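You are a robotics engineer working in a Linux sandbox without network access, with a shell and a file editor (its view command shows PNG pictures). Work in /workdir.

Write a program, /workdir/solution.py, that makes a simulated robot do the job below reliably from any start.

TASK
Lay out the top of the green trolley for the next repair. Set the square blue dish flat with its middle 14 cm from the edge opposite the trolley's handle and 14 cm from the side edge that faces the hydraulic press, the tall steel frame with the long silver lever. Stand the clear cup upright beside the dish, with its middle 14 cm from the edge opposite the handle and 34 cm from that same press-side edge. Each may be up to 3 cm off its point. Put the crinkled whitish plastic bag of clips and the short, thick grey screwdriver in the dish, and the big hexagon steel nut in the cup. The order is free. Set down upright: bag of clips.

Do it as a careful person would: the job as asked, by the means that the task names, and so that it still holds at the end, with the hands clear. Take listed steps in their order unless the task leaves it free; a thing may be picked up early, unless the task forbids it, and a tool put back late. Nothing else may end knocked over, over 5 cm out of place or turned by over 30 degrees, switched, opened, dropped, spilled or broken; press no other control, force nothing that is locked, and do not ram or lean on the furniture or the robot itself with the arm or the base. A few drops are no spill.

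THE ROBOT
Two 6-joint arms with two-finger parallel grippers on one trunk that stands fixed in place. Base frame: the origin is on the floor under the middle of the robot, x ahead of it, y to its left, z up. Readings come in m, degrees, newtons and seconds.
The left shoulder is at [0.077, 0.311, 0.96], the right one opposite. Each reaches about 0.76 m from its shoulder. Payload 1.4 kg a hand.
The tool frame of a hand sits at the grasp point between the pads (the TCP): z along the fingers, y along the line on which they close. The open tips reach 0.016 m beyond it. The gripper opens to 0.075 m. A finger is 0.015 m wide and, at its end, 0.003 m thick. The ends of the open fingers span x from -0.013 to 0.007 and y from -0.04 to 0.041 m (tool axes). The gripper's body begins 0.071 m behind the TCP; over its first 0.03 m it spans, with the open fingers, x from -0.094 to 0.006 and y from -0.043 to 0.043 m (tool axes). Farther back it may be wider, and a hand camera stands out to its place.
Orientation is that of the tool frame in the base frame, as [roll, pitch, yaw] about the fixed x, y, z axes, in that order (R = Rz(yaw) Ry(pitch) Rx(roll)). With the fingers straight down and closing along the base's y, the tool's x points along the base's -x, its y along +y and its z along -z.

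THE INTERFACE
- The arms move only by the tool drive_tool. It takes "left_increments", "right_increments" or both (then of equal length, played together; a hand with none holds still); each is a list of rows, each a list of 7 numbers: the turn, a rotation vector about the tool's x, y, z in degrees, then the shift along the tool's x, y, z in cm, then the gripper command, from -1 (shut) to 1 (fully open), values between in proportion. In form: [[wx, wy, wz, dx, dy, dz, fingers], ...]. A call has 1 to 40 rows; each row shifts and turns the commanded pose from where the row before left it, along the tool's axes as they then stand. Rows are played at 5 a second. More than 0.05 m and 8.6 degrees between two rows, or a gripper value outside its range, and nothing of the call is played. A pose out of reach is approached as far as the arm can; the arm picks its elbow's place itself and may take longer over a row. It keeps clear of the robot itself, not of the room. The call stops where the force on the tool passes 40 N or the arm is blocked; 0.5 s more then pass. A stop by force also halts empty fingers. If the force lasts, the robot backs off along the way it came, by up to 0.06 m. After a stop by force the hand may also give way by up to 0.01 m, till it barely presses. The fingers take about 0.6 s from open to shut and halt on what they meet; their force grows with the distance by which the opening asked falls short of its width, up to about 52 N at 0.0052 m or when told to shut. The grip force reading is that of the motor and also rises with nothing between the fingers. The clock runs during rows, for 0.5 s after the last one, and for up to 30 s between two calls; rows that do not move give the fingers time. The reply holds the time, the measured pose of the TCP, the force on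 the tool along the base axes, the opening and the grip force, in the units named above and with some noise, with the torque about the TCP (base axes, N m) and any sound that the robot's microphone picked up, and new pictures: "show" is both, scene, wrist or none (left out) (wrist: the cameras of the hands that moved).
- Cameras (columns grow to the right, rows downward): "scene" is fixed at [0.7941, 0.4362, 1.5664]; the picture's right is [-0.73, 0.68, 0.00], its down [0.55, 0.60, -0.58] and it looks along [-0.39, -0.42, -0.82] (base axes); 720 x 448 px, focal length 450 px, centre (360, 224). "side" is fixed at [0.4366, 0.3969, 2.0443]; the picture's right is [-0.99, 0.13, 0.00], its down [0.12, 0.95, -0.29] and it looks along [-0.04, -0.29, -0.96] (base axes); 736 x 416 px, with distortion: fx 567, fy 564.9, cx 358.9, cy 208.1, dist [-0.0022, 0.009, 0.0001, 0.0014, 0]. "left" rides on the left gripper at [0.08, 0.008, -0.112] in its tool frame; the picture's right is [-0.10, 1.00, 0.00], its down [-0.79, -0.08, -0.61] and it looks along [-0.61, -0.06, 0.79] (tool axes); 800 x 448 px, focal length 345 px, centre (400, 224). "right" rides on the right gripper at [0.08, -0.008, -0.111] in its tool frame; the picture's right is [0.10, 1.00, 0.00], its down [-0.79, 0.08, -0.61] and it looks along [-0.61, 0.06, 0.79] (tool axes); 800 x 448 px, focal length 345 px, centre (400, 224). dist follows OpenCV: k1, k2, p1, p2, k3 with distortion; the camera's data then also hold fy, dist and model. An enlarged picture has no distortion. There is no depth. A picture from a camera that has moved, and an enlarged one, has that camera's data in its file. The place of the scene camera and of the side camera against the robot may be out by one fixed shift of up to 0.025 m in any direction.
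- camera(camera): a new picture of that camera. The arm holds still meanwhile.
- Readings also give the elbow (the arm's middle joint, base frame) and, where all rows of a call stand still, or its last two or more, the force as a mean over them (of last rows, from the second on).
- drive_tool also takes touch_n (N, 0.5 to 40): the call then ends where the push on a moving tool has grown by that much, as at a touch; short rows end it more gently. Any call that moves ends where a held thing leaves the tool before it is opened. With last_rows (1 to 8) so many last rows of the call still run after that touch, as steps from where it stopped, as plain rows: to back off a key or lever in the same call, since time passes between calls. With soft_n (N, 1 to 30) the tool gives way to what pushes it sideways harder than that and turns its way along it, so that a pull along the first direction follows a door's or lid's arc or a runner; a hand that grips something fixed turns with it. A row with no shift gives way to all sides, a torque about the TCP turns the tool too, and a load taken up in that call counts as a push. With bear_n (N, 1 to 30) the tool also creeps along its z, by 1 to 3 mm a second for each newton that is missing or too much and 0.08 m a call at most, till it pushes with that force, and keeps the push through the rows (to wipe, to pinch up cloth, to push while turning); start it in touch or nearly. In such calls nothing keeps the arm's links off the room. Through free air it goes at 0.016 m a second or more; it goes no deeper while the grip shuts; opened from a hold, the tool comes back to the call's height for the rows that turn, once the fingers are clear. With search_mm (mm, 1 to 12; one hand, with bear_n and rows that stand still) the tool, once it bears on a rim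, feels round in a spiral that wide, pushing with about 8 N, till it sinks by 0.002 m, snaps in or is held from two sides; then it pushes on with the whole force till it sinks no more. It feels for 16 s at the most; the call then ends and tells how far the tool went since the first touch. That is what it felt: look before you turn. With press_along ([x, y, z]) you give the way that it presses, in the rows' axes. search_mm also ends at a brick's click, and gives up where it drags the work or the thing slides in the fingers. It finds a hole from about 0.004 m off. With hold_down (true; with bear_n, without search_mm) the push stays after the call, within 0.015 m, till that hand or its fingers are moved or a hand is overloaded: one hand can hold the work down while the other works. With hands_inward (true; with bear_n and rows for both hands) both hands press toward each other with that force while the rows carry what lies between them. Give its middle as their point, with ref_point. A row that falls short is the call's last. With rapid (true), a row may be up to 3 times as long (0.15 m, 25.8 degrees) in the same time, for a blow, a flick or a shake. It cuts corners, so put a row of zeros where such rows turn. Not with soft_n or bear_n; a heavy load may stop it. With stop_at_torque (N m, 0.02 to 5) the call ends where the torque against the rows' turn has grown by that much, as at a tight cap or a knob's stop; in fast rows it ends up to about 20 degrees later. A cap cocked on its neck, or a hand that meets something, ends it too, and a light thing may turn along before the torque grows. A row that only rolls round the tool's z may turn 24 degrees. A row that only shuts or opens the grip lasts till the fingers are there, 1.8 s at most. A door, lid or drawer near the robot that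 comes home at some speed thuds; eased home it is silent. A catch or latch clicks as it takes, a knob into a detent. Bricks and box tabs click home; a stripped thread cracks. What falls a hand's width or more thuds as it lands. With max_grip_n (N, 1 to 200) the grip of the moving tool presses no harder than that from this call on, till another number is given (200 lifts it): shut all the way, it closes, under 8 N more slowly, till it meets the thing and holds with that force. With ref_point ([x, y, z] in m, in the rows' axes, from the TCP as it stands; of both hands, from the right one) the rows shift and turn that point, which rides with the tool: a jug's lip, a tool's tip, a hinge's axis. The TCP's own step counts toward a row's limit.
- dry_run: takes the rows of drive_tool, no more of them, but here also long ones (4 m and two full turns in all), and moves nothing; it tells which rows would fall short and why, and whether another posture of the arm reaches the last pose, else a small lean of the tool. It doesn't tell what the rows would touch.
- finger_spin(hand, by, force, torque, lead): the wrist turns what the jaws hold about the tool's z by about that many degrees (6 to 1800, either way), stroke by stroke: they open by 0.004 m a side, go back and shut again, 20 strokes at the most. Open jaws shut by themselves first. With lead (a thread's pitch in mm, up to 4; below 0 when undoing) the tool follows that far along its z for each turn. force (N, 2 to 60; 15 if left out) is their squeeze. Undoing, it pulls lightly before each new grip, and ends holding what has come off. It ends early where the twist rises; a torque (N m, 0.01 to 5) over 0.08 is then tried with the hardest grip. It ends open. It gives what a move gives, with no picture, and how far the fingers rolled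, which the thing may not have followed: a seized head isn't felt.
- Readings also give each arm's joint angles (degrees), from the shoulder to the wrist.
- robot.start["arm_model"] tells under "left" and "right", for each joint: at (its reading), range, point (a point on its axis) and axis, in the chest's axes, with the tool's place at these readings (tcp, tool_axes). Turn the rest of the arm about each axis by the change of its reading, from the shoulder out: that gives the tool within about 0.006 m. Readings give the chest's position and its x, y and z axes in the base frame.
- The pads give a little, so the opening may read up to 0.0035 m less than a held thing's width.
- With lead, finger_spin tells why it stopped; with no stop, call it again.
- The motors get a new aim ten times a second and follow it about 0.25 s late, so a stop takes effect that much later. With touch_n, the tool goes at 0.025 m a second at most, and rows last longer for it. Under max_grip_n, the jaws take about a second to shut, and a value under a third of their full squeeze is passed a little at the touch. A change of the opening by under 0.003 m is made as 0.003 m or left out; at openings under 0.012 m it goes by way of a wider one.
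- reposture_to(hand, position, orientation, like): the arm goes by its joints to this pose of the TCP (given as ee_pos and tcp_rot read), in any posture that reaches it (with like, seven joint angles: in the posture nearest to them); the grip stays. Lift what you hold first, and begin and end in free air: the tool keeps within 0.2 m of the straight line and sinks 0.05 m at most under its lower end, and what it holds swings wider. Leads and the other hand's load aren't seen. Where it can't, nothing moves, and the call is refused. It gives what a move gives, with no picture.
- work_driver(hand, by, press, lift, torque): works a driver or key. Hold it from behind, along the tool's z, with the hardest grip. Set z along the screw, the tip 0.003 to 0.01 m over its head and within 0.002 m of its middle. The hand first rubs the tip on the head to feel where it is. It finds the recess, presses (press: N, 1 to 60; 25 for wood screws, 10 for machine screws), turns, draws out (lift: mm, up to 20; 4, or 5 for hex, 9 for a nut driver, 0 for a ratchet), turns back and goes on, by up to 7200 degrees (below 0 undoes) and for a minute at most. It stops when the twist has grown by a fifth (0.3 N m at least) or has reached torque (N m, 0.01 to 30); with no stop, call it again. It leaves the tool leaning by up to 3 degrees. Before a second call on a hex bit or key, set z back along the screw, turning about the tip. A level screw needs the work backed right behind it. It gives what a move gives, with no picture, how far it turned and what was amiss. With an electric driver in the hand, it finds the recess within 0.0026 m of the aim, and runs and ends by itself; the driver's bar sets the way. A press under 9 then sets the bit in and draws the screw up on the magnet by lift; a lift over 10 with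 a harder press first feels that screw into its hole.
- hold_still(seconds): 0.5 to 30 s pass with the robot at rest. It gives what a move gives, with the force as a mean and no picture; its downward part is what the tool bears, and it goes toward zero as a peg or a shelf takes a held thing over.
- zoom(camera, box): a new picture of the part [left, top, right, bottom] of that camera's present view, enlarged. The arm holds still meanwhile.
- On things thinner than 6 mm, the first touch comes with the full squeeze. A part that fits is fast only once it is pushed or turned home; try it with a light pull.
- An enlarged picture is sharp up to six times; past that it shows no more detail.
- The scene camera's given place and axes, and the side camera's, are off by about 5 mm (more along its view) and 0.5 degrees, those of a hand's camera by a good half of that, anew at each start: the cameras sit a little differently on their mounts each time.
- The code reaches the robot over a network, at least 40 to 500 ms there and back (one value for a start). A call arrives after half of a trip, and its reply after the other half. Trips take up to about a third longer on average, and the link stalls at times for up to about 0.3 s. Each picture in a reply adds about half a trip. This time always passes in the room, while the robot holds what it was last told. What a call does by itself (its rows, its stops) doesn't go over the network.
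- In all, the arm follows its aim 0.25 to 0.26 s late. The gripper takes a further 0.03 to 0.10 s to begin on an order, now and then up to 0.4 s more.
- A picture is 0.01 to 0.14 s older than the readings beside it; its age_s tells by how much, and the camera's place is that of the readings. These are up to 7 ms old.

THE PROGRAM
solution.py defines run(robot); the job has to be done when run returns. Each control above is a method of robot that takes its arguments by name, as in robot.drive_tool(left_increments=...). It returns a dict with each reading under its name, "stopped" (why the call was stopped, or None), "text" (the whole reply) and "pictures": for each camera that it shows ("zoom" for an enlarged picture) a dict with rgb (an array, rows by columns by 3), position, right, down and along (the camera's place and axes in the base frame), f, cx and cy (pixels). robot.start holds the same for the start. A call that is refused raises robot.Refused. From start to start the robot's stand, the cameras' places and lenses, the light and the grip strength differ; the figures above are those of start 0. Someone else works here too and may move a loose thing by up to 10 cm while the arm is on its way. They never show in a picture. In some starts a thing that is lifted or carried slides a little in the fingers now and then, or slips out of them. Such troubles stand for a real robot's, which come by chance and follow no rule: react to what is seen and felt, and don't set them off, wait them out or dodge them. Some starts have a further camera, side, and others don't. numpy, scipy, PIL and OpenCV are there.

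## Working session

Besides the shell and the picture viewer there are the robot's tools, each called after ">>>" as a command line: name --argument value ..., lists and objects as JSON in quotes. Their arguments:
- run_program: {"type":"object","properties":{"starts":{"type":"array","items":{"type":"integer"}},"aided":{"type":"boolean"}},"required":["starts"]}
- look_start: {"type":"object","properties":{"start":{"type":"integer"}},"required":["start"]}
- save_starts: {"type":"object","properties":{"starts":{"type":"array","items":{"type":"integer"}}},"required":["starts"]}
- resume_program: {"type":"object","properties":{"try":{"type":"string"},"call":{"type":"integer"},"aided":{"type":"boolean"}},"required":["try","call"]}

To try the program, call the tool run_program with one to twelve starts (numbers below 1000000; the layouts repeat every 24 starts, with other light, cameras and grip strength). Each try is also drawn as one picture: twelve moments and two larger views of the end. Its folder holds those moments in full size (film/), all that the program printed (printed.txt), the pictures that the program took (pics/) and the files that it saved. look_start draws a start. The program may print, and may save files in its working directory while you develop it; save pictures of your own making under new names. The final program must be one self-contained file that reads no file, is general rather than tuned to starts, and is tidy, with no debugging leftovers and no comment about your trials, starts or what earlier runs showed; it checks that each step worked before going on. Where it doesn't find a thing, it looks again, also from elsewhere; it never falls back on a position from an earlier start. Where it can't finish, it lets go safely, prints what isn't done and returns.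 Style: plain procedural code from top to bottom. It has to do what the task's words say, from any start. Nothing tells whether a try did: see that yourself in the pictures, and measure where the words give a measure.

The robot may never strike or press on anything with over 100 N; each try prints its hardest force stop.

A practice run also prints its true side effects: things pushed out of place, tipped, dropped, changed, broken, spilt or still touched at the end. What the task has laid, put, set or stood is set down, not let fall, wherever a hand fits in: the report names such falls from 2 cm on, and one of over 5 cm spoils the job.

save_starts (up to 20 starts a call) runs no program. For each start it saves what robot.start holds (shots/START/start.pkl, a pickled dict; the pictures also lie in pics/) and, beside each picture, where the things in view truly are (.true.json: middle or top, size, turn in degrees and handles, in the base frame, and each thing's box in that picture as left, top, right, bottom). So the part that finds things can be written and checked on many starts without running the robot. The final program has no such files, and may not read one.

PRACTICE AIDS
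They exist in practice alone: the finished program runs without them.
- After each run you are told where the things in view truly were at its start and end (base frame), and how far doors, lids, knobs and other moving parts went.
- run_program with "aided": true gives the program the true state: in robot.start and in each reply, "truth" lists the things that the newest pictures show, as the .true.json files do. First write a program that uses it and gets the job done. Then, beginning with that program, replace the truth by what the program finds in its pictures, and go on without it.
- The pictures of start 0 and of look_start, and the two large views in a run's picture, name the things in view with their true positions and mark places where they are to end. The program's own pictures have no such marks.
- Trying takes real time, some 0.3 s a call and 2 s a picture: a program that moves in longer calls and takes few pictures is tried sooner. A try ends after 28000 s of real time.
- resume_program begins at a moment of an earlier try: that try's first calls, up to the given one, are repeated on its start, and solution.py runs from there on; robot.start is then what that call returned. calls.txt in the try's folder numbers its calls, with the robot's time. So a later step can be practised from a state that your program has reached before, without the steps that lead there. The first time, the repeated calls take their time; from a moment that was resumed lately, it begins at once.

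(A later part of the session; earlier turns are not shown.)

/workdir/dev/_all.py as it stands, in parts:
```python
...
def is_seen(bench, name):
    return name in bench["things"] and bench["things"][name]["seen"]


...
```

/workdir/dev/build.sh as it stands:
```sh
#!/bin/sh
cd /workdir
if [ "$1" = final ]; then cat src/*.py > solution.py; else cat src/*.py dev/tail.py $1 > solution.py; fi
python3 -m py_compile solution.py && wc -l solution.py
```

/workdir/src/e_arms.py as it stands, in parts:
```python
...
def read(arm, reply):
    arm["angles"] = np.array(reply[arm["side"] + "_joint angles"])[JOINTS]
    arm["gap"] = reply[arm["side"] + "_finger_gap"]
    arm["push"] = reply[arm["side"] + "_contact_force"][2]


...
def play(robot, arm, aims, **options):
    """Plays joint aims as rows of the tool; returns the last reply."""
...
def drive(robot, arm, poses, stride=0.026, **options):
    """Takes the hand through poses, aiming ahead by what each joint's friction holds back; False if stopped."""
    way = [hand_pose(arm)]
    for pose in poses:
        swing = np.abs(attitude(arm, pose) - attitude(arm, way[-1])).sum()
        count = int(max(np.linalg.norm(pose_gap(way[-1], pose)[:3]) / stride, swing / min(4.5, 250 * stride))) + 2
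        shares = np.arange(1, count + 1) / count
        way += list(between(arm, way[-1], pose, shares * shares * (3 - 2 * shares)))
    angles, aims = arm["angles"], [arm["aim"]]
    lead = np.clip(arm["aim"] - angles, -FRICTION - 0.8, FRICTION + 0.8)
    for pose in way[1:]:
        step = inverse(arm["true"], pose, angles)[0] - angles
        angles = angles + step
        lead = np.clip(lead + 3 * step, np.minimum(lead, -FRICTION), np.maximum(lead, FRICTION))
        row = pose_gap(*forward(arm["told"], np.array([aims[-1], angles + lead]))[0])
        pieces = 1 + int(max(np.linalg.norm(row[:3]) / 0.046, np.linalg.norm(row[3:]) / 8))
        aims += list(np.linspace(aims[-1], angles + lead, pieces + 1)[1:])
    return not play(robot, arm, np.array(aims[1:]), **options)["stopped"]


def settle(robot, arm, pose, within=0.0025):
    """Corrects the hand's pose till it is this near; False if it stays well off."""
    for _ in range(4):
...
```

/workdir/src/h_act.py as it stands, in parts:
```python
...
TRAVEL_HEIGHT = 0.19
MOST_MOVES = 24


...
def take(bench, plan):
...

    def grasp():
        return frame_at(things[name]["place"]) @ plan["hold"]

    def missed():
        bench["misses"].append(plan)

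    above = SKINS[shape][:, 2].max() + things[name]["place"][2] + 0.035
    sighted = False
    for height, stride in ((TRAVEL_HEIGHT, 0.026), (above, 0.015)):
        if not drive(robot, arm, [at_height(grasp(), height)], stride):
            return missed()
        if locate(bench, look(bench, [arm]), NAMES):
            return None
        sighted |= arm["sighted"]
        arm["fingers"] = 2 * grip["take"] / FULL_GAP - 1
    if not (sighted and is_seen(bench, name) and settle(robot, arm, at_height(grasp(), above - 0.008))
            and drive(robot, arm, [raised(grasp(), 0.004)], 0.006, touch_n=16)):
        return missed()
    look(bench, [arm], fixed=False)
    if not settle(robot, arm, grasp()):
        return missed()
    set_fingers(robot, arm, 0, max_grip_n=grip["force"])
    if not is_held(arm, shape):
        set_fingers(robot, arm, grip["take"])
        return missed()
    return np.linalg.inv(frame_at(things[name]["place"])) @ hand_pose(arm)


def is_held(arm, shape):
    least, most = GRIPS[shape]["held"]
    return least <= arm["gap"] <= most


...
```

```bash
cd /workdir && cat dev/tr.sh && grep -n "gap" runs/007_start2/trace.txt | awk '{print $1,$(NF-1),$NF}' | head -40 | tr '\n' ';'; echo; grep -n "fingers" runs/008_start*/trace.txt | cut -c1-150
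```

```text
#!/bin/sh
# short form of a trace
grep -E 'PLAN|!!|MOVED|fingers 0 |truth|Error|Traceback|filled|None|NONE' /workdir/runs/$1/trace.txt | cut -c1-${2:-190} | sed 's/  */ /g'
7:[7] gap 0.0751;8:[8] gap 0.0751;11:[12] gap 0.0304;14:[16] gap 0.0304;15:[17] gap 0.0304;16:[18] gap 0.0304;17:[19] gap 0.0304;18:[20] gap 0.0304;21:[22] gap 0.0304;23:[24] gap 0.0029;25:[25] 0.0 STOPPED;29:[29] gap 0.0;30:[30] gap 0.0;31:[31] gap 0.0;32:[32] gap 0.0;34:[34] gap 0.02;35:[35] gap 0.02;36:[36] gap 0.0745;40:[40] gap 0.0751;43:[44] gap 0.0302;46:[48] gap 0.0302;47:[49] gap 0.0302;48:[50] gap 0.0302;49:[51] gap 0.0302;50:[52] gap 0.0302;53:[54] gap 0.0302;54:[55] gap 0.0302;55:[56] gap 0.0745;59:[60] gap 0.0745;62:[64] gap 0.0299;65:[68] gap 0.0299;66:[69] gap 0.0299;67:[70] gap 0.0299;68:[71] gap 0.0299;69:[72] gap 0.0299;72:[74] gap 0.0299;73:[75] gap 0.0299;74:[76] gap 0.0751;78:[80] gap 0.0751;81:[84] gap 0.0295;
runs/008_start1/trace.txt:26:[27] fingers 0 {'max_grip_n': 40} -> 0.0026 52.4 [-0.014  0.112  0.021]
runs/008_start1/trace.txt:36:[38] fingers 0.02 {} -> 0.0202 0.0 [-0.206  0.098  0.034]
runs/008_start1/trace.txt:55:[58] fingers 0 {'max_grip_n': 14} -> 0.0484 12.8 [-0.071 -0.134  0.064]
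runs/008_start1/trace.txt:67:[71] fingers 0.075 {} -> 0.0748 0.0 [-0.155  0.128  0.07 ]
runs/008_start1/trace.txt:86:[91] fingers 0 {'max_grip_n': 25} -> 0.0414 22.0 [-0.103 -0.213  0.022]
runs/008_start1/trace.txt:103:[109] fingers 0.054 {} -> 0.0543 0.0 [-0.062  0.106  0.024]
runs/008_start1/trace.txt:125:[132] fingers 0 {'max_grip_n': 14} -> 0.0046 17.3 [ 0.028 -0.105  0.09 ]
runs/008_start1/trace.txt:134:[142] fingers 0.024 {} -> 0.0238 0.0 [-0.111 -0.114  0.09 ]
runs/008_start1/trace.txt:155:[164] fingers 0 {'max_grip_n': 30} -> 0.0321 30.9 [-0.179 -0.136  0.032]
runs/008_start1/trace.txt:170:[180] fingers 0.037 {} -> 0.0372 0.0 [-0.105 -0.072  0.079]
runs/008_start2/trace.txt:20:[22] fingers 0 {'max_grip_n': 40} -> 0.0029 35.5 [-0.012  0.135  0.026]
runs/008_start2/trace.txt:33:[36] fingers 0.02 {} -> 0.0198 0.0 [-0.203  0.127  0.026]
runs/008_start2/trace.txt:53:[57] fingers 0 {'max_grip_n': 14} -> 0.0482 15.4 [-0.068 -0.132  0.066]
runs/008_start2/trace.txt:64:[69] fingers 0.075 {} -> 0.0749 0.1 [-0.103  0.179  0.073]
runs/008_start2/trace.txt:86:[92] fingers 0 {'max_grip_n': 25} -> 0.0412 20.5 [-0.1   -0.214  0.025]
runs/008_start2/trace.txt:97:[104] fingers 0.054 {} -> 0.0544 0.1 [-0.123  0.082  0.028]
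runs/008_start2/trace.txt:121:[129] fingers 0 {'max_grip_n': 14} -> 0.0041 22.7 [ 0.012 -0.031  0.095]
runs/008_start2/trace.txt:130:[139] fingers 0.024 {} -> 0.0241 0.1 [-0.129 -0.04   0.095]
runs/008_start2/trace.txt:153:[163] fingers 0 {'max_grip_n': 30} -> 0.0322 28.2 [-0.181 -0.138  0.031]
runs/008_start2/trace.txt:167:[178] fingers 0.037 {} -> 0.0373 0.0 [-0.101 -0.069  0.077]
runs/008_start3/trace.txt:21:[22] fingers 0 {'max_grip_n': 40} -> 0.0028 35.2 [-0.015  0.138  0.022]
runs/008_start3/trace.txt:34:[36] fingers 0.02 {} -> 0.0199 0.0 [-0.203  0.128  0.02 ]
runs/008_start3/trace.txt:60:[62] fingers 0 {'max_grip_n': 14} -> 0.0487 14.9 [-0.069 -0.133  0.063]
runs/008_start3/trace.txt:70:[73] fingers 0.075 {} -> 0.075 0.0 [-0.101  0.175  0.069]
runs/008_start3/trace.txt:90:[94] fingers 0 {'max_grip_n': 25} -> 0.0412 21.7 [-0.102 -0.212  0.022]
runs/008_start3/trace.txt:102:[107] fingers 0.054 {} -> 0.0543 0.0 [-0.124  0.086  0.026]
runs/008_start3/trace.txt:122:[126] fingers 0 {'max_grip_n': 14} -> 0.0045 15.9 [ 0.028 -0.026  0.093]
runs/008_start3/trace.txt:132:[137] fingers 0.024 {} -> 0.0244 0.1 [-0.109 -0.036  0.094]
runs/008_start3/trace.txt:180:[188] fingers 0 {'max_grip_n': 30} -> 0.0322 26.9 [-0.178 -0.137  0.03 ]
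runs/008_start3/trace.txt:192:[201] fingers 0.037 {} -> 0.0353 0.0 [-0.104 -0.075  0.076]
```

```bash
cd /workdir && python3 - <<'E'
import re
p='src/h_act.py'; s=open(p).read()
s=s.replace('''    sighted = False
    for height''','''    sighted = seen = False
    for height''')
s=s.replace('''        sighted |= arm["sighted"]
''','''        sighted, seen = sighted or arm["sighted"], seen or is_seen(bench, name)
''')
s=s.replace('''    if not (sighted and is_seen(bench, name) and settle(''','''    if not (sighted and seen and settle(''')
s=s.replace('''        if not is_held(arm, shape):
            return None
        moved =''','''        if arm["gap"] < EMPTY_GAP:
            return None
        if not is_held(arm, shape):
            break
        moved =''')
s=s.replace('''MOST_MOVES = 24
''','''EMPTY_GAP = 0.001
MOST_MOVES = 24
''')
open(p,'w').write(s)
p='src/e_arms.py'; s=open(p).read()
s=s.replace('''    return not play(robot, arm, np.array(aims[1:]), **options)["stopped"]
''','''    try:
        return not play(robot, arm, np.array(aims[1:]), **options)["stopped"]
    except robot.Refused:
        return False
''')
open(p,'w').write(s)
E
sh dev/build.sh; sed -n 20,30p runs/007_start2/trace.txt | cut -c1-200
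```

```text
1401 solution.py
[21] locate 1 dis[-1,0]23 
[22] drive l t39 [-0.013  0.137  0.024] [-90. -10.   0.] err [ 0.5  0.3 -0.5] [-0.2 -0.2 -0.1] F [-5.2, 2.8, 1.9] gap 0.0304 
[23] fingers 0 {'max_grip_n': 40} -> 0.0029 35.5 [-0.013  0.137  0.024]
[24] drive l t43 [-0.012  0.137  0.036] [-90. -10.   0.] err [-3.2 -0.4 -8.9] [ 0.1  0.6 -0.1] F [0.5, 0.7, -4.5] gap 0.0029 
[25]   !! drive_tool stopped in row 8 (left hand): the held thing left the tool; the commanded pose is now the measured one ['stopped in row 8 (left hand): the held thing left the tool; the commanded 
[25] drive l t45 [-0.202  0.127  0.036] [-90. -10.   0.] err [98.2  5.5  1.9] [ 0.3 -1.  -0.3] F [-0.7, 0.1, -0.8] gap 0.0 STOPPED
[26]      truth dish [0.018 0.134 0.012] yaw 0.0 tilt 0 foot 0.000
[26]   hand view l (117, 0.97) [ 0.6  0.7 -0.5] [ 0.1 -0.1  0. ] 3
[28] locate 3 car[0,4]18/45/36 cup[0,0]10/105/129 nut[-1,1]0/127/74 bag[1,2]0/65/49 scr[0,0]0/75/73 
[29] drive l t52 [-0.202  0.127  0.036] [-90. -10.   0.] err [-0.1 -0.1 -0.3] [ 0.1  0.1 -0.2] F [5.5, -2.7, -3.0] gap 0.0 
[30] drive l t53 [-0.202  0.127  0.017] [-90. -10.   0.] err [-1.1  1.1 -0.6] [0.3 0.1 0.2] F [-2.0, 1.2, 2.3] gap 0.0 
```

>>> run_program --starts '[5,7,10,12,13,15,16,17]' --aided true

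```text
start 5: the program ran to its end; ended at 292 s after 175 calls; force stops 0; side effects: none; picture: runs/009_start5/film.png
truly, at the start (base frame, m): weight tray middle [0.6, 0.12, 0.737], turned 0.0 degrees; tool trolley top tray top [0.515, -0.015, 0.725], turned 0.0 degrees; bag of clips middle [0.449, -0.151, 0.778], turned 90.0 degrees; weight tray top [0.6, 0.12, 0.728], turned 0.0 degrees; mixing cup middle [0.55, -0.08, 0.775], turned 0.0 degrees; nut middle [0.34, -0.15, 0.738], turned 0.0 degrees; stubby screwdriver middle [0.432, -0.228, 0.743], turned 4.0 degrees; hydraulic press pump lever middle [0.656, 0.302, 0.87], turned to -0.0 degrees (shut 0.0, open 20.0); open carton middle [0.645, -0.225, 0.792], turned 2.0 degrees; worn brake pad middle [0.645, -0.229, 0.751], turned 2.0 degrees
truly, at the end (base frame, m): weight tray middle [0.41, 0.112, 0.737], turned 0.0 degrees; tool trolley top tray top [0.515, -0.015, 0.725], turned 0.0 degrees; bag of clips middle [0.41, 0.177, 0.782], turned 88.0 degrees; weight tray top [0.41, 0.112, 0.728], turned 0.0 degrees; mixing cup middle [0.404, -0.092, 0.775], turned -3.0 degrees; nut middle [0.389, -0.1, 0.742], turned -4.0 degrees; stubby screwdriver middle [0.409, 0.066, 0.747], turned 0.0 degrees; hydraulic press pump lever middle [0.656, 0.302, 0.87], turned to -0.0 degrees (shut 0.0, open 20.0)
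truly, parts that move: hydraulic press pump lever turns from 0 (shut) to 20 (open) degrees: -0 at the start, -0 to -0 on the way, -0 at the end; hydraulic press release knob turns from 0 (shut) to 90 (open) degrees: 0 at the start, 0 to 0 on the way, 0 at the end
calls 176 real 706

start 7: the program ran to its end; ended at 404 s after 228 calls; force stops 0; side effects: none; picture: runs/009_start7/film.png
truly, at the start (base frame, m): weight tray middle [0.65, 0.12, 0.737], turned 0.0 degrees; tool trolley top tray top [0.565, -0.015, 0.725], turned 0.0 degrees; bag of clips middle [0.499, -0.151, 0.778], turned 90.0 degrees; weight tray top [0.65, 0.12, 0.728], turned 0.0 degrees; mixing cup middle [0.6, -0.08, 0.775], turned 0.0 degrees; nut middle [0.39, -0.15, 0.738], turned 0.0 degrees; stubby screwdriver middle [0.482, -0.228, 0.743], turned 4.0 degrees
truly, at the end (base frame, m): weight tray middle [0.46, 0.113, 0.737], turned 1.0 degrees; tool trolley top tray top [0.565, -0.015, 0.725], turned 0.0 degrees; bag of clips middle [0.46, 0.163, 0.782], turned 87.0 degrees; weight tray top [0.46, 0.113, 0.728], turned 1.0 degrees; mixing cup middle [0.457, -0.087, 0.775], turned -2.0 degrees; nut middle [0.466, -0.08, 0.742], turned 5.0 degrees; stubby screwdriver middle [0.456, 0.076, 0.747], turned 2.0 degrees
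truly, parts that move: hydraulic press pump lever turns from 0 (shut) to 20 (open) degrees: -0 at the start, -0 to -0 on the way, -0 at the end; hydraulic press release knob turns from 0 (shut) to 90 (open) degrees: 0 at the start, 0 to 0 on the way, 0 at the end
calls 229 real 908

start 10: the program ran to its end; ended at 347 s after 209 calls; force stops 0; side effects: none; picture: runs/009_start10/film.png
truly, at the start (base frame, m): weight tray middle [0.65, 0.12, 0.737], turned 0.0 degrees; tool trolley top tray top [0.565, -0.015, 0.725], turned 0.0 degrees; bag of clips middle [0.499, -0.151, 0.778], turned 90.0 degrees; weight tray top [0.65, 0.12, 0.728], turned 0.0 degrees; mixing cup middle [0.6, -0.08, 0.775], turned 0.0 degrees; nut middle [0.39, -0.15, 0.738], turned 0.0 degrees; stubby screwdriver middle [0.482, -0.228, 0.743], turned 4.0 degrees
truly, at the end (base frame, m): weight tray middle [0.462, 0.111, 0.737], turned 0.0 degrees; tool trolley top tray top [0.565, -0.015, 0.725], turned 0.0 degrees; bag of clips middle [0.462, 0.163, 0.782], turned 87.0 degrees; weight tray top [0.462, 0.111, 0.728], turned 0.0 degrees; mixing cup middle [0.455, -0.083, 0.775], turned -3.0 degrees; nut middle [0.455, -0.077, 0.742], turned -23.0 degrees; stubby screwdriver middle [0.46, 0.07, 0.747], turned 1.0 degrees
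truly, parts that move: hydraulic press pump lever turns from 0 (shut) to 20 (open) degrees: -0 at the start, -0 to -0 on the way, -0 at the end; hydraulic press release knob turns from 0 (shut) to 90 (open) degrees: 0 at the start, 0 to 0 on the way, 0 at the end
calls 210 real 836

start 12: the program ran to its end; ended at 307 s after 193 calls; force stops 0; side effects: none; picture: runs/009_start12/film.png
truly, at the start (base frame, m): weight tray middle [0.65, 0.12, 0.737], turned 0.0 degrees; tool trolley top tray top [0.565, -0.015, 0.725], turned 0.0 degrees; bag of clips middle [0.499, -0.151, 0.778], turned 90.0 degrees; weight tray top [0.65, 0.12, 0.728], turned 0.0 degrees; mixing cup middle [0.6, -0.08, 0.775], turned 0.0 degrees; nut middle [0.39, -0.15, 0.738], turned 0.0 degrees; stubby screwdriver middle [0.482, -0.228, 0.743], turned 4.0 degrees
truly, at the end (base frame, m): weight tray middle [0.462, 0.109, 0.737], turned 0.0 degrees; tool trolley top tray top [0.565, -0.015, 0.725], turned 0.0 degrees; bag of clips middle [0.466, 0.161, 0.782], turned 86.0 degrees; weight tray top [0.462, 0.109, 0.728], turned 0.0 degrees; mixing cup middle [0.456, -0.089, 0.775], turned -7.0 degrees; nut middle [0.466, -0.082, 0.742], turned 0.0 degrees; stubby screwdriver middle [0.462, 0.068, 0.747], turned 0.0 degrees
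truly, parts that move: hydraulic press pump lever turns from 0 (shut) to 20 (open) degrees: -0 at the start, -0 to -0 on the way, -0 at the end; hydraulic press release knob turns from 0 (shut) to 90 (open) degrees: 0 at the start, 0 to 0 on the way, 0 at the end
calls 194 real 747

start 13: the program ran to its end; ended at 427 s after 281 calls; force stops 0; side effects: none; picture: runs/009_start13/film.png
truly, at the start (base frame, m): weight tray middle [0.6, 0.12, 0.737], turned 0.0 degrees; tool trolley top tray top [0.515, -0.015, 0.725], turned 0.0 degrees; bag of clips middle [0.449, -0.151, 0.778], turned 90.0 degrees; weight tray top [0.6, 0.12, 0.728], turned 0.0 degrees; mixing cup middle [0.55, -0.08, 0.775], turned 0.0 degrees; nut middle [0.34, -0.15, 0.738], turned 0.0 degrees; stubby screwdriver middle [0.432, -0.228, 0.743], turned 4.0 degrees; hydraulic press pump lever middle [0.656, 0.302, 0.87], turned to -0.0 degrees (shut 0.0, open 20.0); open carton middle [0.645, -0.225, 0.792], turned 2.0 degrees; worn brake pad middle [0.645, -0.229, 0.751], turned 2.0 degrees
truly, at the end (base frame, m): weight tray middle [0.407, 0.097, 0.737], turned 0.0 degrees; tool trolley top tray top [0.516, -0.015, 0.725], turned 0.0 degrees; bag of clips middle [0.407, 0.149, 0.782], turned 89.0 degrees; weight tray top [0.407, 0.097, 0.728], turned 0.0 degrees; mixing cup middle [0.412, -0.086, 0.775], turned 1.0 degrees; nut middle [0.416, -0.099, 0.743], turned 17.0 degrees; stubby screwdriver middle [0.407, 0.056, 0.747], turned 0.0 degrees
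truly, parts that move: hydraulic press pump lever turns from 0 (shut) to 20 (open) degrees: -0 at the start, -0 to -0 on the way, -0 at the end; hydraulic press release knob turns from 0 (shut) to 90 (open) degrees: 0 at the start, 0 to 0 on the way, 0 at the end
calls 282 real 1025

start 15: the program ran to its end; ended at 282 s after 183 calls; force stops 0; side effects: none; picture: runs/009_start15/film.png
truly, at the start (base frame, m): weight tray middle [0.6, 0.12, 0.737], turned 0.0 degrees; tool trolley top tray top [0.515, -0.015, 0.725], turned 0.0 degrees; bag of clips middle [0.449, -0.151, 0.778], turned 90.0 degrees; weight tray top [0.6, 0.12, 0.728], turned 0.0 degrees; mixing cup middle [0.55, -0.08, 0.775], turned 0.0 degrees; nut middle [0.34, -0.15, 0.738], turned 0.0 degrees; stubby screwdriver middle [0.432, -0.228, 0.743], turned 4.0 degrees; hydraulic press pump lever middle [0.656, 0.302, 0.87], turned to -0.0 degrees (shut 0.0, open 20.0); open carton middle [0.645, -0.225, 0.792], turned 2.0 degrees; worn brake pad middle [0.645, -0.229, 0.751], turned 2.0 degrees
truly, at the end (base frame, m): weight tray middle [0.413, 0.112, 0.737], turned 0.0 degrees; tool trolley top tray top [0.515, -0.015, 0.725], turned 0.0 degrees; bag of clips middle [0.411, 0.163, 0.782], turned 89.0 degrees; weight tray top [0.413, 0.112, 0.728], turned 0.0 degrees; mixing cup middle [0.404, -0.091, 0.775], turned -6.0 degrees; nut middle [0.388, -0.088, 0.742], turned 1.0 degrees; stubby screwdriver middle [0.408, 0.061, 0.747], turned 0.0 degrees; hydraulic press pump lever middle [0.656, 0.302, 0.87], turned to -0.0 degrees (shut 0.0, open 20.0)
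truly, parts that move: hydraulic press pump lever turns from 0 (shut) to 20 (open) degrees: -0 at the start, -0 to -0 on the way, -0 at the end; hydraulic press release knob turns from 0 (shut) to 90 (open) degrees: 0 at the start, 0 to 0 on the way, 0 at the end
calls 184 real 695

start 16: the program ran to its end; ended at 447 s after 233 calls; force stops 0; side effects: none; picture: runs/009_start16/film.png
truly, at the start (base frame, m): weight tray middle [0.6, 0.12, 0.737], turned 0.0 degrees; tool trolley top tray top [0.515, -0.015, 0.725], turned 0.0 degrees; bag of clips middle [0.449, -0.151, 0.778], turned 90.0 degrees; weight tray top [0.6, 0.12, 0.728], turned 0.0 degrees; mixing cup middle [0.55, -0.08, 0.775], turned 0.0 degrees; nut middle [0.34, -0.15, 0.738], turned 0.0 degrees; stubby screwdriver middle [0.432, -0.228, 0.743], turned 4.0 degrees; hydraulic press pump lever middle [0.656, 0.302, 0.87], turned to -0.0 degrees (shut 0.0, open 20.0); open carton middle [0.645, -0.225, 0.792], turned 2.0 degrees; worn brake pad middle [0.645, -0.229, 0.751], turned 2.0 degrees
truly, at the end (base frame, m): weight tray middle [0.411, 0.113, 0.737], turned 0.0 degrees; tool trolley top tray top [0.515, -0.015, 0.725], turned 0.0 degrees; bag of clips middle [0.411, 0.164, 0.782], turned 87.0 degrees; weight tray top [0.411, 0.113, 0.728], turned 0.0 degrees; mixing cup middle [0.408, -0.087, 0.775], turned -3.0 degrees; nut middle [0.417, -0.081, 0.742], turned 1.0 degrees; stubby screwdriver middle [0.408, 0.073, 0.747], turned 0.0 degrees; hydraulic press pump lever middle [0.656, 0.302, 0.87], turned to -0.0 degrees (shut 0.0, open 20.0)
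truly, parts that move: hydraulic press pump lever turns from 0 (shut) to 20 (open) degrees: -0 at the start, -0 to -0 on the way, -0 at the end; hydraulic press release knob turns from 0 (shut) to 90 (open) degrees: 0 at the start, 0 to 0 on the way, 0 at the end
calls 234 real 1020

start 17: the program ran to its end; ended at 308 s after 173 calls; force stops 0; side effects: none; picture: runs/009_start17/film.png
truly, at the start (base frame, m): weight tray middle [0.6, 0.12, 0.737], turned 0.0 degrees; tool trolley top tray top [0.515, -0.015, 0.725], turned 0.0 degrees; bag of clips middle [0.449, -0.151, 0.778], turned 90.0 degrees; weight tray top [0.6, 0.12, 0.728], turned 0.0 degrees; mixing cup middle [0.55, -0.08, 0.775], turned 0.0 degrees; nut middle [0.34, -0.15, 0.738], turned 0.0 degrees; stubby screwdriver middle [0.432, -0.228, 0.743], turned 4.0 degrees; hydraulic press pump lever middle [0.656, 0.302, 0.87], turned to -0.0 degrees (shut 0.0, open 20.0); open carton middle [0.645, -0.225, 0.792], turned 2.0 degrees; worn brake pad middle [0.645, -0.229, 0.751], turned 2.0 degrees
truly, at the end (base frame, m): weight tray middle [0.414, 0.113, 0.737], turned 1.0 degrees; tool trolley top tray top [0.515, -0.015, 0.725], turned 0.0 degrees; bag of clips middle [0.412, 0.164, 0.782], turned 89.0 degrees; weight tray top [0.414, 0.113, 0.728], turned 1.0 degrees; mixing cup middle [0.403, -0.093, 0.775], turned -7.0 degrees; nut middle [0.392, -0.103, 0.743], turned 42.0 degrees; stubby screwdriver middle [0.413, 0.069, 0.747], turned 1.0 degrees; hydraulic press pump lever middle [0.656, 0.302, 0.87], turned to -0.0 degrees (shut 0.0, open 20.0)
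truly, parts that move: hydraulic press pump lever turns from 0 (shut) to 20 (open) degrees: -0 at the start, -0 to -0 on the way, -0 at the end; hydraulic press release knob turns from 0 (shut) to 90 (open) degrees: 0 at the start, 0 to 0 on the way, 0 at the end
calls 174 real 729
```

```bash
cd /workdir && for s in 5 7 10 12 13 15 16 17; do echo "=== $s"; grep -E 'PLAN|!!|MOVED|Error|Traceback|NONE' runs/009_start$s/trace.txt | sed 's/  */ /g' | cut -c1-150; done
```

```text
=== 5
[8] PLAN dish [ 0.085 0.136 0. -0.181] left pick [-0.012 0.138 0.024] [-90. -10.] put [-0.202 0.127 0.024] [-90. -10.] via [-0.107 0.132 0.042]
[44] PLAN bag [-0.067 -0.133 0. 1.497] right pick [-0.072 -0.134 0.064] [ 1. -40.] put [-0.11 0.178 0.067] [ -0. -40.] via [-0.17 0.012 0.109]
[78] PLAN screwdriver [-0.083 -0.213 0. 3.56 ] right pick [-0.104 -0.214 0.023] [ 4. -20.] put [-0.126 0.084 0.026] [ -0. -20.] via [-0.135 -0.067 0.0
[109] PLAN cup [ 0.034 -0.064 0. 0. ] right pick [ 0.012 -0.03 0.095] [ 30. -20.] put [-0.128 -0.041 0.095] [ 30. -20.] via [-0.058 -0.036 0.113]
[139] PLAN nut [-0.176 -0.136 0. 0. ] right pick [-0.179 -0.138 0.032] [ 30. -30.] put [-0.112 -0.077 0.152] [ 30. -30.] via [-0.146 -0.107 0.152]
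=== 7
[8] PLAN dish [ 0.087 0.135 0. -0.339] left pick [-0.01 0.137 0.024] [-90. -10.] put [-0.202 0.127 0.024] [-90. -10.] via [-0.106 0.132 0.042]
[45] PLAN bag [-0.067 -0.134 0. 2.297] right pick [-0.087 -0.135 0.064] [ 2. -40.] put [-0.126 0.177 0.067] [ 0. -40.] via [-0.186 0.012 0.109]
[80] PLAN screwdriver [-0.083 -0.215 0. 3.59 ] right pick [-0.104 -0.216 0.023] [ 4. -20.] put [-0.126 0.083 0.026] [ 0. -20.] via [-0.135 -0.068 0.06
[99] PLAN screwdriver [-0.082 -0.215 0. 4.289] right pick [-0.106 -0.217 0.021] [ 4. -40.] put [-0.128 0.083 0.024] [ 0. -40.] via [-0.137 -0.068 0.06
[124] PLAN screwdriver [-0.083 -0.215 0. 4.323] right pick [-0.103 -0.216 0.023] [ 4. -20.] put [-0.126 0.084 0.026] [ 0. -20.] via [-0.134 -0.068 0.0
[162] PLAN cup [ 0.035 -0.065 0. 0. ] right pick [ 0.011 -0.032 0.094] [ 30. -30.] put [-0.129 -0.041 0.094] [ 30. -30.] via [-0.059 -0.037 0.112]
[192] PLAN nut [-0.176 -0.134 0. 0. ] right pick [-0.179 -0.136 0.032] [ 30. -30.] put [-0.109 -0.073 0.152] [ 30. -30.] via [-0.144 -0.104 0.152]
=== 10
[8] PLAN dish [ 0.085 0.136 0. -0.064] left pick [-0.012 0.137 0.024] [-90. -10.] put [-0.202 0.127 0.024] [-90. -10.] via [-0.107 0.132 0.042]
[43] PLAN bag [-0.067 -0.133 0. 2.183] right pick [-0.087 -0.134 0.064] [ 2. -40.] put [-0.124 0.176 0.067] [ 0. -40.] via [-0.185 0.012 0.109]
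[77] PLAN screwdriver [-0.082 -0.213 0. 3.449] right pick [-0.09 -0.213 0.023] [ 3. -20.] put [-0.111 0.082 0.026] [ 0. -20.] via [-0.121 -0.067 0.068
[111] PLAN cup [ 0.035 -0.064 0. 0. ] right pick [ 0.011 -0.031 0.094] [ 30. -30.] put [-0.129 -0.041 0.094] [ 30. -30.] via [-0.059 -0.036 0.112]
[119] locate 3 dis[0,0]10/63/50 car[-2,1]9/39/0 cup[0,0]49/12/34 nut[-3,2]0/24/126 bag[0,2]10/73/85 scr[0,-1]18/72/77 MOVED ['cup']
[126] PLAN cup [-0.029 -0.103 0. 0. ] right pick [-0.032 -0.063 0.095] [ 0. -20.] put [-0.108 -0.034 0.095] [ 0. -20.] via [-0.07 -0.048 0.113]
[159] PLAN nut [-0.176 -0.134 0. 0. ] right pick [-0.179 -0.136 0.032] [ 30. -30.] put [-0.11 -0.069 0.152] [ 30. -30.] via [-0.144 -0.102 0.152]
=== 12
[8] PLAN dish [ 0.086 0.134 0. -0.49 ] left pick [-0.011 0.109 0.023] [-90. -30.] put [-0.202 0.1 0.023] [-90. -30.] via [-0.107 0.104 0.041]
[16] locate 3 dis[1,-1]18/30/51 car[-1,3]19/40/23 cup[0,0]1/111/57 nut[0,1]0/128/0 bag[0,2]1/75/4 scr[1,0]0/76/18 MOVED ['dish']
[23] PLAN dish [ 0.14 0.09 0. -0.229] left pick [0.105 0.187 0.023] [ -0. -40.] put [-0.141 0.223 0.023] [ 0. -40.] via [-0.015 0.225 0.068]
[63] PLAN bag [-0.067 -0.134 0. 2.703] right pick [-0.087 -0.135 0.064] [ 3. -40.] put [-0.122 0.175 0.067] [ -0. -40.] via [-0.184 0.011 0.109]
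[86] !! drive_tool stopped in row 3 (right hand): the force on the tool changed by as much as was asked; the commanded pose now lies on the row's line
[98] PLAN screwdriver [-0.082 -0.214 0. 4.044] right pick [-0.103 -0.215 0.023] [ 4. -20.] put [-0.123 0.081 0.026] [ -1. -20.] via [-0.133 -0.069 0.0
[129] PLAN cup [ 0.035 -0.065 0. 0. ] right pick [ 0.011 -0.031 0.094] [ 30. -30.] put [-0.129 -0.041 0.094] [ 30. -30.] via [-0.059 -0.036 0.112]
[158] PLAN nut [-0.175 -0.133 0. 0. ] right pick [-0.179 -0.135 0.032] [ 30. -30.] put [-0.111 -0.076 0.152] [ 30. -30.] via [-0.145 -0.106 0.152]
=== 13
[8] PLAN dish [ 0.086 0.137 0. -0.16 ] left pick [-0.011 0.138 0.024] [-90. -10.] put [-0.202 0.127 0.024] [-90. -10.] via [-0.107 0.133 0.042]
[16] locate 3 dis[1,1]37/30/43 car[-2,4]11/37/36 cup[1,0]4/102/113 nut[0,1]0/128/126 bag[1,2]9/71/39 scr[0,-1]0/75/59 MOVED ['dish']
[23] PLAN dish [-0.007 0.136 0. -0.192] right pick [-0.104 0.133 0.024] [ 90. -20.] put [-0.202 0.123 0.024] [ 90. -20.] via [-0.153 0.128 0.042]
[60] PLAN bag [-0.066 -0.134 0. 1.365] right pick [-0.07 -0.134 0.065] [ 1. -30.] put [-0.112 0.164 0.068] [ 0. -30.] via [-0.17 0.003 0.11 ]
[80] !! drive_tool stopped in row 8 (right hand): the held thing left the tool; the commanded pose is now the measured one []
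[83] PLAN bag [-0.06 -0.133 0.051 1.161] right pick [-0.066 -0.134 0.115] [ 1. -28.] put [-0.114 0.162 0.067] [ 0. -28.] via [-0.169 0.001 0.112]
[92] PLAN bag [-0.065 -0.13 0. 6.659] right pick [-0.069 -0.13 0.065] [ 7. -30.] put [-0.112 0.163 0.068] [ 0. -30.] via [-0.17 0.005 0.11 ]
[113] !! drive_tool stopped in row 3 (right hand): the force on the tool changed by as much as was asked; the commanded pose now lies on the row's lin
[125] PLAN screwdriver [-0.082 -0.213 0. 3.408] right pick [-0.103 -0.214 0.023] [ 3. -20.] put [-0.128 0.069 0.026] [ 0. -20.] via [-0.136 -0.074 0.0
[142] !! drive_tool stopped in row 8 (right hand): the held thing left the tool; the commanded pose is now the measured one []
[157] PLAN screwdriver [-0.077 -0.214 0. 3.159] right pick [-0.097 -0.215 0.023] [ 3. -20.] put [-0.128 0.069 0.026] [ 0. -20.] via [-0.133 -0.075 0.0
[191] PLAN cup [ 0.036 -0.065 0. 0. ] right pick [ 0.013 -0.032 0.095] [ 30. -20.] put [-0.128 -0.041 0.095] [ 30. -20.] via [-0.058 -0.036 0.113]
[203] !! drive_tool stopped in row 5 (right hand): the force on the tool changed by as much as was asked; the commanded pose now lies on the row's lin
[210] PLAN cup [ 0.036 -0.065 0. 0. ] right pick [ 0.005 -0.038 0.095] [ 45. -20.] put [-0.136 -0.048 0.095] [ 45. -20.] via [-0.065 -0.043 0.113]
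[244] PLAN nut [-0.174 -0.134 0. 0. ] right pick [-0.178 -0.136 0.032] [ 30. -30.] put [-0.11 -0.073 0.152] [ 30. -30.] via [-0.144 -0.105 0.152]
=== 15
[8] PLAN dish [ 0.085 0.135 0. -0.138] left pick [-0.012 0.137 0.024] [-90. -10.] put [-0.202 0.127 0.024] [-90. -10.] via [-0.107 0.132 0.042]
[39] PLAN bag [-0.066 -0.134 0. 1.354] right pick [-0.071 -0.134 0.064] [ 1. -40.] put [-0.108 0.178 0.067] [ -0. -40.] via [-0.169 0.013 0.109]
[71] PLAN screwdriver [-0.083 -0.213 0. 3.467] right pick [-0.09 -0.213 0.023] [ 3. -20.] put [-0.11 0.078 0.026] [ -0. -20.] via [-0.12 -0.069 0.068]
[102] PLAN cup [ 0.035 -0.064 0. 0. ] right pick [ 0.012 -0.031 0.095] [ 30. -20.] put [-0.128 -0.041 0.095] [ 30. -20.] via [-0.058 -0.036 0.113]
[110] locate 3 dis[-1,2]18/28/66 car[8,5]2/37/39 cup[0,1]114/0/140 nut?[0,2]0/75/63 bag[0,2]9/81/60 scr[0,0]27/77/60 MOVED ['cup']
[117] PLAN cup [ 0.079 -0.109 0. 0. ] right pick [ 0.075 -0.069 0.094] [ 0. -30.] put [-0.109 -0.034 0.094] [ 0. -30.] via [-0.017 -0.051 0.112]
[147] PLAN nut [-0.175 -0.132 0. 0. ] right pick [-0.178 -0.134 0.032] [ 30. -30.] put [-0.111 -0.077 0.152] [ 30. -30.] via [-0.145 -0.106 0.152]
=== 16
[8] PLAN dish [ 0.085 0.136 0. -0.192] left pick [-0.012 0.137 0.024] [-93. -10.] put [-0.202 0.127 0.024] [-93. -10.] via [-0.107 0.132 0.042]
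[40] PLAN bag [-0.065 -0.134 0. 1.872] right pick [-0.071 -0.134 0.064] [ -1. -40.] put [-0.109 0.178 0.067] [ -3. -40.] via [-0.169 0.012 0.109]
[70] PLAN screwdriver [-0.083 -0.213 0. 3.476] right pick [-0.09 -0.213 0.023] [ 0. -20.] put [-0.112 0.078 0.026] [ -3. -20.] via [-0.121 -0.069 0.06
[78] locate 3 dis[-1,1]16/51/58 car[0,1]45/24/41 cup[1,1]12/105/107 nut[2,2]13/123/124 bag[0,1]0/86/57 scr[1,0]46/56/51 MOVED ['screwdriver']
[85] PLAN screwdriver [-0.021 -0.135 0. 3.066] right pick [-0.056 -0.137 0.021] [ 0. -40.] put [-0.139 0.085 0.024] [ -3. -40.] via [-0.098 -0.026 0.1
[104] !! drive_tool stopped in row 12 (right hand): the held thing left the tool; the commanded pose is now the measured one []
[119] locate 4 dis[0,1]55/38/51/53 car[1,0]21/13/26/36 cup[0,0]74/35/111/85 nut[0,0]0/126/126/123 bag[0,1]49/11/86/56 scr[0,0]42/32/53/49 MOVED ['scre
[119] PLAN screwdriver [-0.013 -0.128 0. 9.206] right pick [-0.048 -0.134 0.021] [ 6. -40.] put [-0.139 0.085 0.024] [ -3. -40.] via [-0.094 -0.025 0.
[153] PLAN cup [ 0.035 -0.064 0. 0. ] right pick [ 0.022 -0.026 0.095] [ 12. -20.] put [-0.119 -0.036 0.095] [ 12. -20.] via [-0.048 -0.031 0.113]
[184] PLAN nut [-0.175 -0.135 0. 0. ] right pick [-0.179 -0.137 0.032] [ 27. -30.] put [-0.109 -0.075 0.152] [ 27. -30.] via [-0.144 -0.106 0.152]
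=== 17
[8] PLAN dish [ 0.085 0.135 0. -0.208] left pick [-0.012 0.137 0.024] [-90. -10.] put [-0.202 0.127 0.024] [-90. -10.] via [-0.107 0.132 0.042]
[44] PLAN bag [-0.066 -0.134 0. 1.692] right pick [-0.071 -0.134 0.064] [ 2. -40.] put [-0.107 0.177 0.067] [ 1. -40.] via [-0.168 0.012 0.109]
[76] PLAN screwdriver [-0.082 -0.212 0. 3.686] right pick [-0.103 -0.214 0.023] [ 4. -20.] put [-0.121 0.083 0.026] [ 1. -20.] via [-0.132 -0.066 0.06
[110] PLAN cup [ 0.035 -0.064 0. 0. ] right pick [ 0.012 -0.031 0.095] [ 30. -20.] put [-0.128 -0.041 0.095] [ 30. -20.] via [-0.058 -0.036 0.113]
[140] PLAN nut [-0.174 -0.136 0. 0. ] right pick [-0.177 -0.138 0.032] [ 30. -30.] put [-0.111 -0.077 0.152] [ 30. -30.] via [-0.144 -0.108 0.152]
```

```bash
cd /workdir && sh_() { awk -F'[][]' -v a=$2 -v b=$3 '$2>=a && $2<=b' runs/009_start$1/trace.txt | sed 's/  */ /g' | cut -c1-175; }; echo == 7; sh_ 7 86 122; echo == 13; sh_ 13 76 92;  sh_ 13 139 152; sh_ 13 198 206
```

```text
== 7
[86] hand view r (184, 0.94) [ 0.2 1.5 -0.2] [0.1 0.1 0.2] 5
[88] locate 3 dis[0,0]19/36/56 car[2,5]39/33/31 cup[-1,0]10/103/128 nut[0,0]43/125/117 bag[0,2]0/76/64 scr[5,0]60/13/28 
[89] drive r t162 [-0.099 -0.214 0.066] [ 5. -21. 1.] err [ 0.9 2.7 -1.1] [ 0.2 -0.2 0.5] F [0.1, 0.2, 2.0] gap 0.057 
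[90] drive r t164 [-0.099 -0.214 0.066] [ 5. -21. 1.] err [-1. 0.3 -2.4] [ 0.4 0.3 -0. ] F [3.3, 0.8, -1.4] gap 0.057 
[91] drive r t165 [-0.099 -0.214 0.066] [ 5. -21. 1.] err [ 5.1 -0.1 2.7] [ 0.1 -0.6 0.1] F [3.9, 0.8, -2.2] gap 0.057 
[92] drive r t166 [-0.099 -0.214 0.066] [ 5. -20. -0.] err [6.6 5.6 5.2] [ 1. -1.1 0.4] F [-4.0, -1.6, 1.5] gap 0.057 
[93] drive r t168 [-0.092 -0.209 0.106] [ 5. -21. 1.] err [4.9 1.1 1. ] [ 0.5 -0.7 -0.1] F [2.7, 0.9, -2.7] gap 0.057 
[94] drive r t170 [-0.092 -0.209 0.2 ] [ 5. -21. 1.] err [0.2 0. 1.3] [ 0.3 -0.4 0.2] F [-0.6, -0.7, -4.1] gap 0.057 
[95] drive r t173 [-0.3 -0.356 0.29 ] [0. 0. 0.] err [-1. 0.1 -4. ] [ 1.8 -0.1 0.4] F [0.4, 0.8, -1.0] gap 0.075 
[96] hand view l (114, 0.9) [0.2 0.1 0.1] [ 0. 0. -0.] 3
[97] hand view r (164, 0.95) [ 0.1 -1.2 -0.5] [-0.2 -0.2 -0. ] 5
[99] locate 4 dis[0,0]45/47/34/58 car[2,-1]19/23/28/33 cup[0,0]51/0/104/124 nut[1,3]63/121/120/116 bag[0,2]29/23/74/64 scr[1,-2]24/35/58/50 
[99] PLAN screwdriver [-0.082 -0.215 0. 4.289] right pick [-0.106 -0.217 0.021] [ 4. -40.] put [-0.128 0.083 0.024] [ 0. -40.] via [-0.137 -0.068 0.066]
[100] drive r t184 [-0.106 -0.217 0.19 ] [ 4. -40. 0.] err [2.2 9.8 1. ] [ 2.1 -0.4 0.8] F [0.7, -0.2, 2.7] gap 0.075 
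[101] hand view r (154, 0.9) [-1.5 -0.7 0.2] [ 0.1 0.2 -0.1] 5
[103] locate 3 dis[1,0]15/38/56 car[1,-2]50/23/33 cup[-1,0]77/102/128 nut[0,1]0/125/116 bag[0,2]0/76/64 scr[0,-1]6/56/43 
[104] drive r t190 [-0.106 -0.216 0.074] [ 5. -40. 0.] err [3.3 3.1 0.7] [ 0.7 -0.4 -0. ] F [-0.2, 0.5, 2.5] gap 0.0568 
[105] hand view r (129, 0.91) [ 1.6 1.6 -0.1] [0.1 0.1 0.2] 5
[107] locate 3 dis[1,0]16/38/55 car[2,7]49/24/31 cup[-1,-1]11/106/129 nut[1,0]64/124/116 bag[0,2]0/76/64 scr[5,0]45/25/28 
[108] drive r t195 [-0.101 -0.214 0.066] [ 3. -40. 0.] err [ 0.2 3.3 -1.5] [ 0.8 -0.1 -0.2] F [-0.5, -0.7, 1.1] gap 0.0568 
[109] drive r t196 [-0.101 -0.214 0.066] [ 2. -40. 1.] err [-1.6 3.3 -2.5] [0.8 0.3 0.5] F [2.4, 0.0, -1.6] gap 0.0568 
[110] drive r t197 [-0.101 -0.214 0.066] [ 2. -40. 2.] err [4.2 5. 1.8] [ 0.9 -0.3 0.4] F [-0.4, 0.4, -3.2] gap 0.0568 
[111] drive r t199 [-0.101 -0.214 0.066] [ 3. -40. 0.] err [2.9 5.5 4.1] [ 1. -0.6 1. ] F [3.6, -0.6, -1.1] gap 0.0568 
[112] drive r t202 [-0.101 -0.214 0.025] [ 3. -40. 0.] err [ 1. 2.6 -0.2] [ 0.4 -0.4 0.6] F [-0.7, -0.3, 1.5] gap 0.0568 
[113] hand view r (188, 0.95) [-0.7 -0.9 1.4] [-0. 0. -0.1] 5
[114] drive r t205 [-0.101 -0.214 0.021] [ 3. -40. 0.] err [ 0.8 2.9 -1.1] [ 0.3 -0.1 0.3] F [-3.8, 0.5, 2.7] gap 0.0568 
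[115] drive r t206 [-0.101 -0.214 0.021] [ 3. -41. 1.] err [ 1.6 2.9 -0.3] [ 0.7 -0.2 0.4] F [1.6, 0.7, -2.2] gap 0.0568 
[116] drive r t207 [-0.101 -0.214 0.021] [ 3. -41. 2.] err [ 0. 2.9 -1.2] [ 0.6 -0.1 0.4] F [2.1, 1.0, -2.4] gap 0.0568 
[117] drive r t209 [-0.101 -0.214 0.021] [ 3. -40. 0.] err [8.7 8.3 6.1] [ 1.7 -1.6 0.6] F [0.7, -0.4, -3.3] gap 0.0568 
[118] drive r t211 [-0.092 -0.206 0.062] [ 2. -42. 2.] err [6. 2.2 3.8] [ 0.3 -0.8 -0. ] F [-0.4, -0.9, -3.6] gap 0.0568 
[119] drive r t213 [-0.092 -0.206 0.2 ] [ 2. -42. 2.] err [ 1.9 -1.9 4. ] [ 0.3 -0.5 -0.3] F [-0.7, 0.6, -2.5] gap 0.0568 
[120] drive r t216 [-0.3 -0.356 0.29 ] [0. 0. 0.] err [ 0.6 0.2 -1.9] [ 1.6 -0.6 0.8] F [-4.3, 1.5, -3.7] gap 0.0749 
[121] hand view l (114, 0.9) [ 0.1 -0. 0.8] [ 0. 0. -0.1] 3
[122] hand view r (159, 0.92) [-0.9 -0.3 -0.4] [-0.3 -0.4 0. ] 5
== 13
[76] drive r t120 [-0.07 -0.134 0.065] [ 2. -29. 0.] err [-1.8 -1.8 -1.8] [-0.1 -0. -0.1] F [-4.3, -1.0, 0.9] gap 0.0748 
[77] drive r t121 [-0.07 -0.134 0.065] [ 2. -29. -0.] err [-3.2 -0.7 -2.7] [-0.2 0.6 0. ] F [-3.2, -1.9, 0.4] gap 0.0748 
[78] drive r t122 [-0.07 -0.134 0.065] [ 2. -28. -0.] err [-1.2 -0.6 -1. ] [ 0. -0.1 -0.1] F [-3.3, -1.5, -0.1] gap 0.0748 
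[79] fingers 0 {'max_grip_n': 14} -> 0.0484 15.5 [-0.072 -0.136 0.064]
[80] !! drive_tool stopped in row 8 (right hand): the held thing left the tool; the commanded pose is now the measured one []
[80] drive r t127 [-0.072 -0.136 0.112] [ 2. -28. -0.] err [ 0.9 -0.9 0.2] [ 0.3 -0.4 0. ] F [-1.4, 0.3, -0.3] gap 0.0284 STOPPED
[81] truth bag [-0.065 -0.136 0.053] yaw 95.0 tilt 0 foot 0.000
[81] hand view r (120, 0.93) [-0. 0.6 -1.9] [ 0.1 -0. -0.1] 5
[83] truth bag [-0.064 -0.134 0.053] yaw 96.0 tilt 0 foot 0.000
[83] locate 3 dis[0,1]18/45/61 car[2,4]30/32/38 cup[0,0]27/102/111 nut[0,1]0/0/126 scr[3,0]24/28/34 
[83] PLAN bag [-0.06 -0.133 0.051 1.161] right pick [-0.066 -0.134 0.115] [ 1. -28.] put [-0.114 0.162 0.067] [ 0. -28.] via [-0.169 0.001 0.112]
[84] drive r t132 [-0.066 -0.134 0.118] [ 1. -28. -0.] err [ 0.8 -0.2 1.8] [ 0. -0.6 -0.1] F [-7.0, -4.0, 0.7] gap 0.0 
[85] fingers 0.075 {} -> 0.075 0.1 [-0.064 -0.135 0.12 ]
[86] drive r t136 [-0.064 -0.135 0.155] [ 1. -29. -1.] err [-1.1 -0.5 -0.9] [0.1 0.9 0. ] F [0.4, 0.9, -2.2] gap 0.075 
[87] drive r t137 [-0.064 -0.135 0.2 ] [ 1. -29. -1.] err [0.3 0.7 2.2] [ 0.2 -0.1 0.1] F [6.3, 1.2, 0.0] gap 0.075 
[88] drive r t140 [-0.282 -0.368 0.29 ] [0. 0. 0.] err [-1.3 0.3 2.5] [-0.3 -0.3 0. ] F [-2.8, 4.1, -3.6] gap 0.075 
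[89] truth bag [-0.064 -0.132 0.053] yaw 96.0 tilt 0 foot 0.000
[89] hand view l (95, 0.91) [-0.3 0.6 -0.1] [0.1 0. 0.1] 2
[90] hand view r (124, 0.91) [ 2.4 1.1 -0.2] [-0.1 -0.9 -0. ] 5
[92] locate 4 dis[0,0]50/55/45/58 car[3,4]20/6/40/38 cup[0,0]64/0/101/109 nut[1,2]102/122/125/124 bag[-1,2]42/32/64/41 scr[1,0]2/21/76/60 
[92] PLAN bag [-0.065 -0.13 0. 6.659] right pick [-0.069 -0.13 0.065] [ 7. -30.] put [-0.112 0.163 0.068] [ 0. -30.] via [-0.17 0.005 0.11 ]
[139] hand view r (96, 0.95) [-0.3 -0.1 0.2] [-0. 0.3 0.2] 5
[140] drive r t219 [-0.103 -0.214 0.023] [ 4. -19. -0.] err [ 2. 1.2 -0.3] [ 0.1 0. -0.3] F [-4.7, -1.3, 2.3] gap 0.0574 
[141] fingers 0 {'max_grip_n': 25} -> 0.0413 20.5 [-0.101 -0.214 0.022]
[142] !! drive_tool stopped in row 8 (right hand): the held thing left the tool; the commanded pose is now the measured one []
[142] drive r t223 [-0.101 -0.214 0.07 ] [ 3. -19. -0.] err [ 1.8 0.6 -2.5] [-0.1 0.2 0.1] F [2.1, -0.9, -0.1] gap 0.0203 STOPPED
[143] drive r t225 [-0.099 -0.213 0.041] [ 3. -19. -0.] err [-2.7 -1.4 11.3] [-0.3 0.5 -0.1] F [-3.9, -0.8, 11.4] gap 0.0 
[144] drive r t226 [-0.099 -0.213 0.038] [ 3. -19. -0.] err [-2.8 -0.4 13.4] [-0.1 0.3 0.1] F [-8.0, -3.3, 18.2] gap 0.0 
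[145] drive r t228 [-0.099 -0.213 0.038] [ 3. -19. -0.] err [ 2.1 0.8 13.9] [ 0.1 -0.1 0.1] F [-4.9, -2.3, 14.5] gap 0.0 
[146] drive r t229 [-0.099 -0.213 0.038] [ 4. -19. -0.] err [ 2.4 0.2 13.4] [ 0. -0.2 -0.1] F [-2.3, -0.4, 17.9] gap 0.0 
[147] drive r t230 [-0.099 -0.213 0.038] [ 3. -19. -0.] err [ 1.7 0.1 13.1] [ 0.1 -0.6 0. ] F [-3.6, -1.2, 18.1] gap 0.0 
[148] drive r t232 [-0.099 -0.213 0.029] [ 3. -19. -0.] err [ 2.5 -0.1 21.2] [-0.1 -0.6 -0.1] F [-5.2, -1.5, 24.1] gap 0.0 
[150] fingers 0.054 {} -> 0.0544 0.1 [-0.097 -0.212 0.053]
[151] drive r t236 [-0.097 -0.212 0.088] [ 4. -20. -0.] err [-0.9 -0.6 -2. ] [0. 0.3 0. ] F [-0.4, 0.4, -3.2] gap 0.0544 
[152] drive r t238 [-0.097 -0.212 0.2 ] [ 4. -20. -0.] err [-0.2 -0. 0.8] [-0. 0.2 -0. ] F [0.1, -1.7, -3.3] gap 0.0544 
[199] cup filled False
[199] locate 3 dis[0,1]16/42/61 car[0,3]12/31/36 cup[0,0]116/20/82 nut?[1,1]101/122/127/125 bag[0,2]11/79/68 scr[-1,1]25/85/75 
[200] drive r t311 [ 0.012 -0.031 0.127] [ 30. -19. 0.] err [-2.4 -0.3 2.1] [ 0. -0.2 0.1] F [-4.7, -2.4, -0.1] gap 0.0262 
[201] drive r t312 [ 0.012 -0.031 0.127] [ 30. -19. 0.] err [-2.6 -0.7 -3.9] [-0.2 0.9 0.2] F [-8.1, -3.7, -0.9] gap 0.0262 
[202] drive r t313 [ 0.012 -0.031 0.127] [ 30. -18. 0.] err [1. 0. 0.3] [-0. -0. -0.] F [-10.2, -5.4, -1.6] gap 0.0262 
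[203] !! drive_tool stopped in row 5 (right hand): the force on the tool changed by as much as was asked; the commanded pose now lies on the row's line, as far along as the to
[203] drive r t314 [ 0.012 -0.031 0.099] [ 30. -20. 0.] err [-2.5 -1. 6.1] [-0.6 1.2 -0. ] F [-4.7, -2.1, -0.3] gap 0.0262 STOPPED
[204] drive r t316 [ 0.01 -0.032 0.14 ] [ 30. -19. 0.] err [1.3 1. 1.7] [0.1 0. 0. ] F [3.0, 1.8, -1.2] gap 0.0262 
[205] drive r t318 [ 0.01 -0.032 0.2 ] [ 30. -19. 0.] err [ 1. -0.2 -4.1] [-0.4 0.3 0. ] F [-8.7, -5.0, -2.9] gap 0.0262 
[206] drive r t322 [-0.282 -0.368 0.29 ] [0. 0. 0.] err [-2.7 1.6 0.9] [-0.1 0.5 0.3] F [0.4, 1.2, -1.6] gap 0.075 
```

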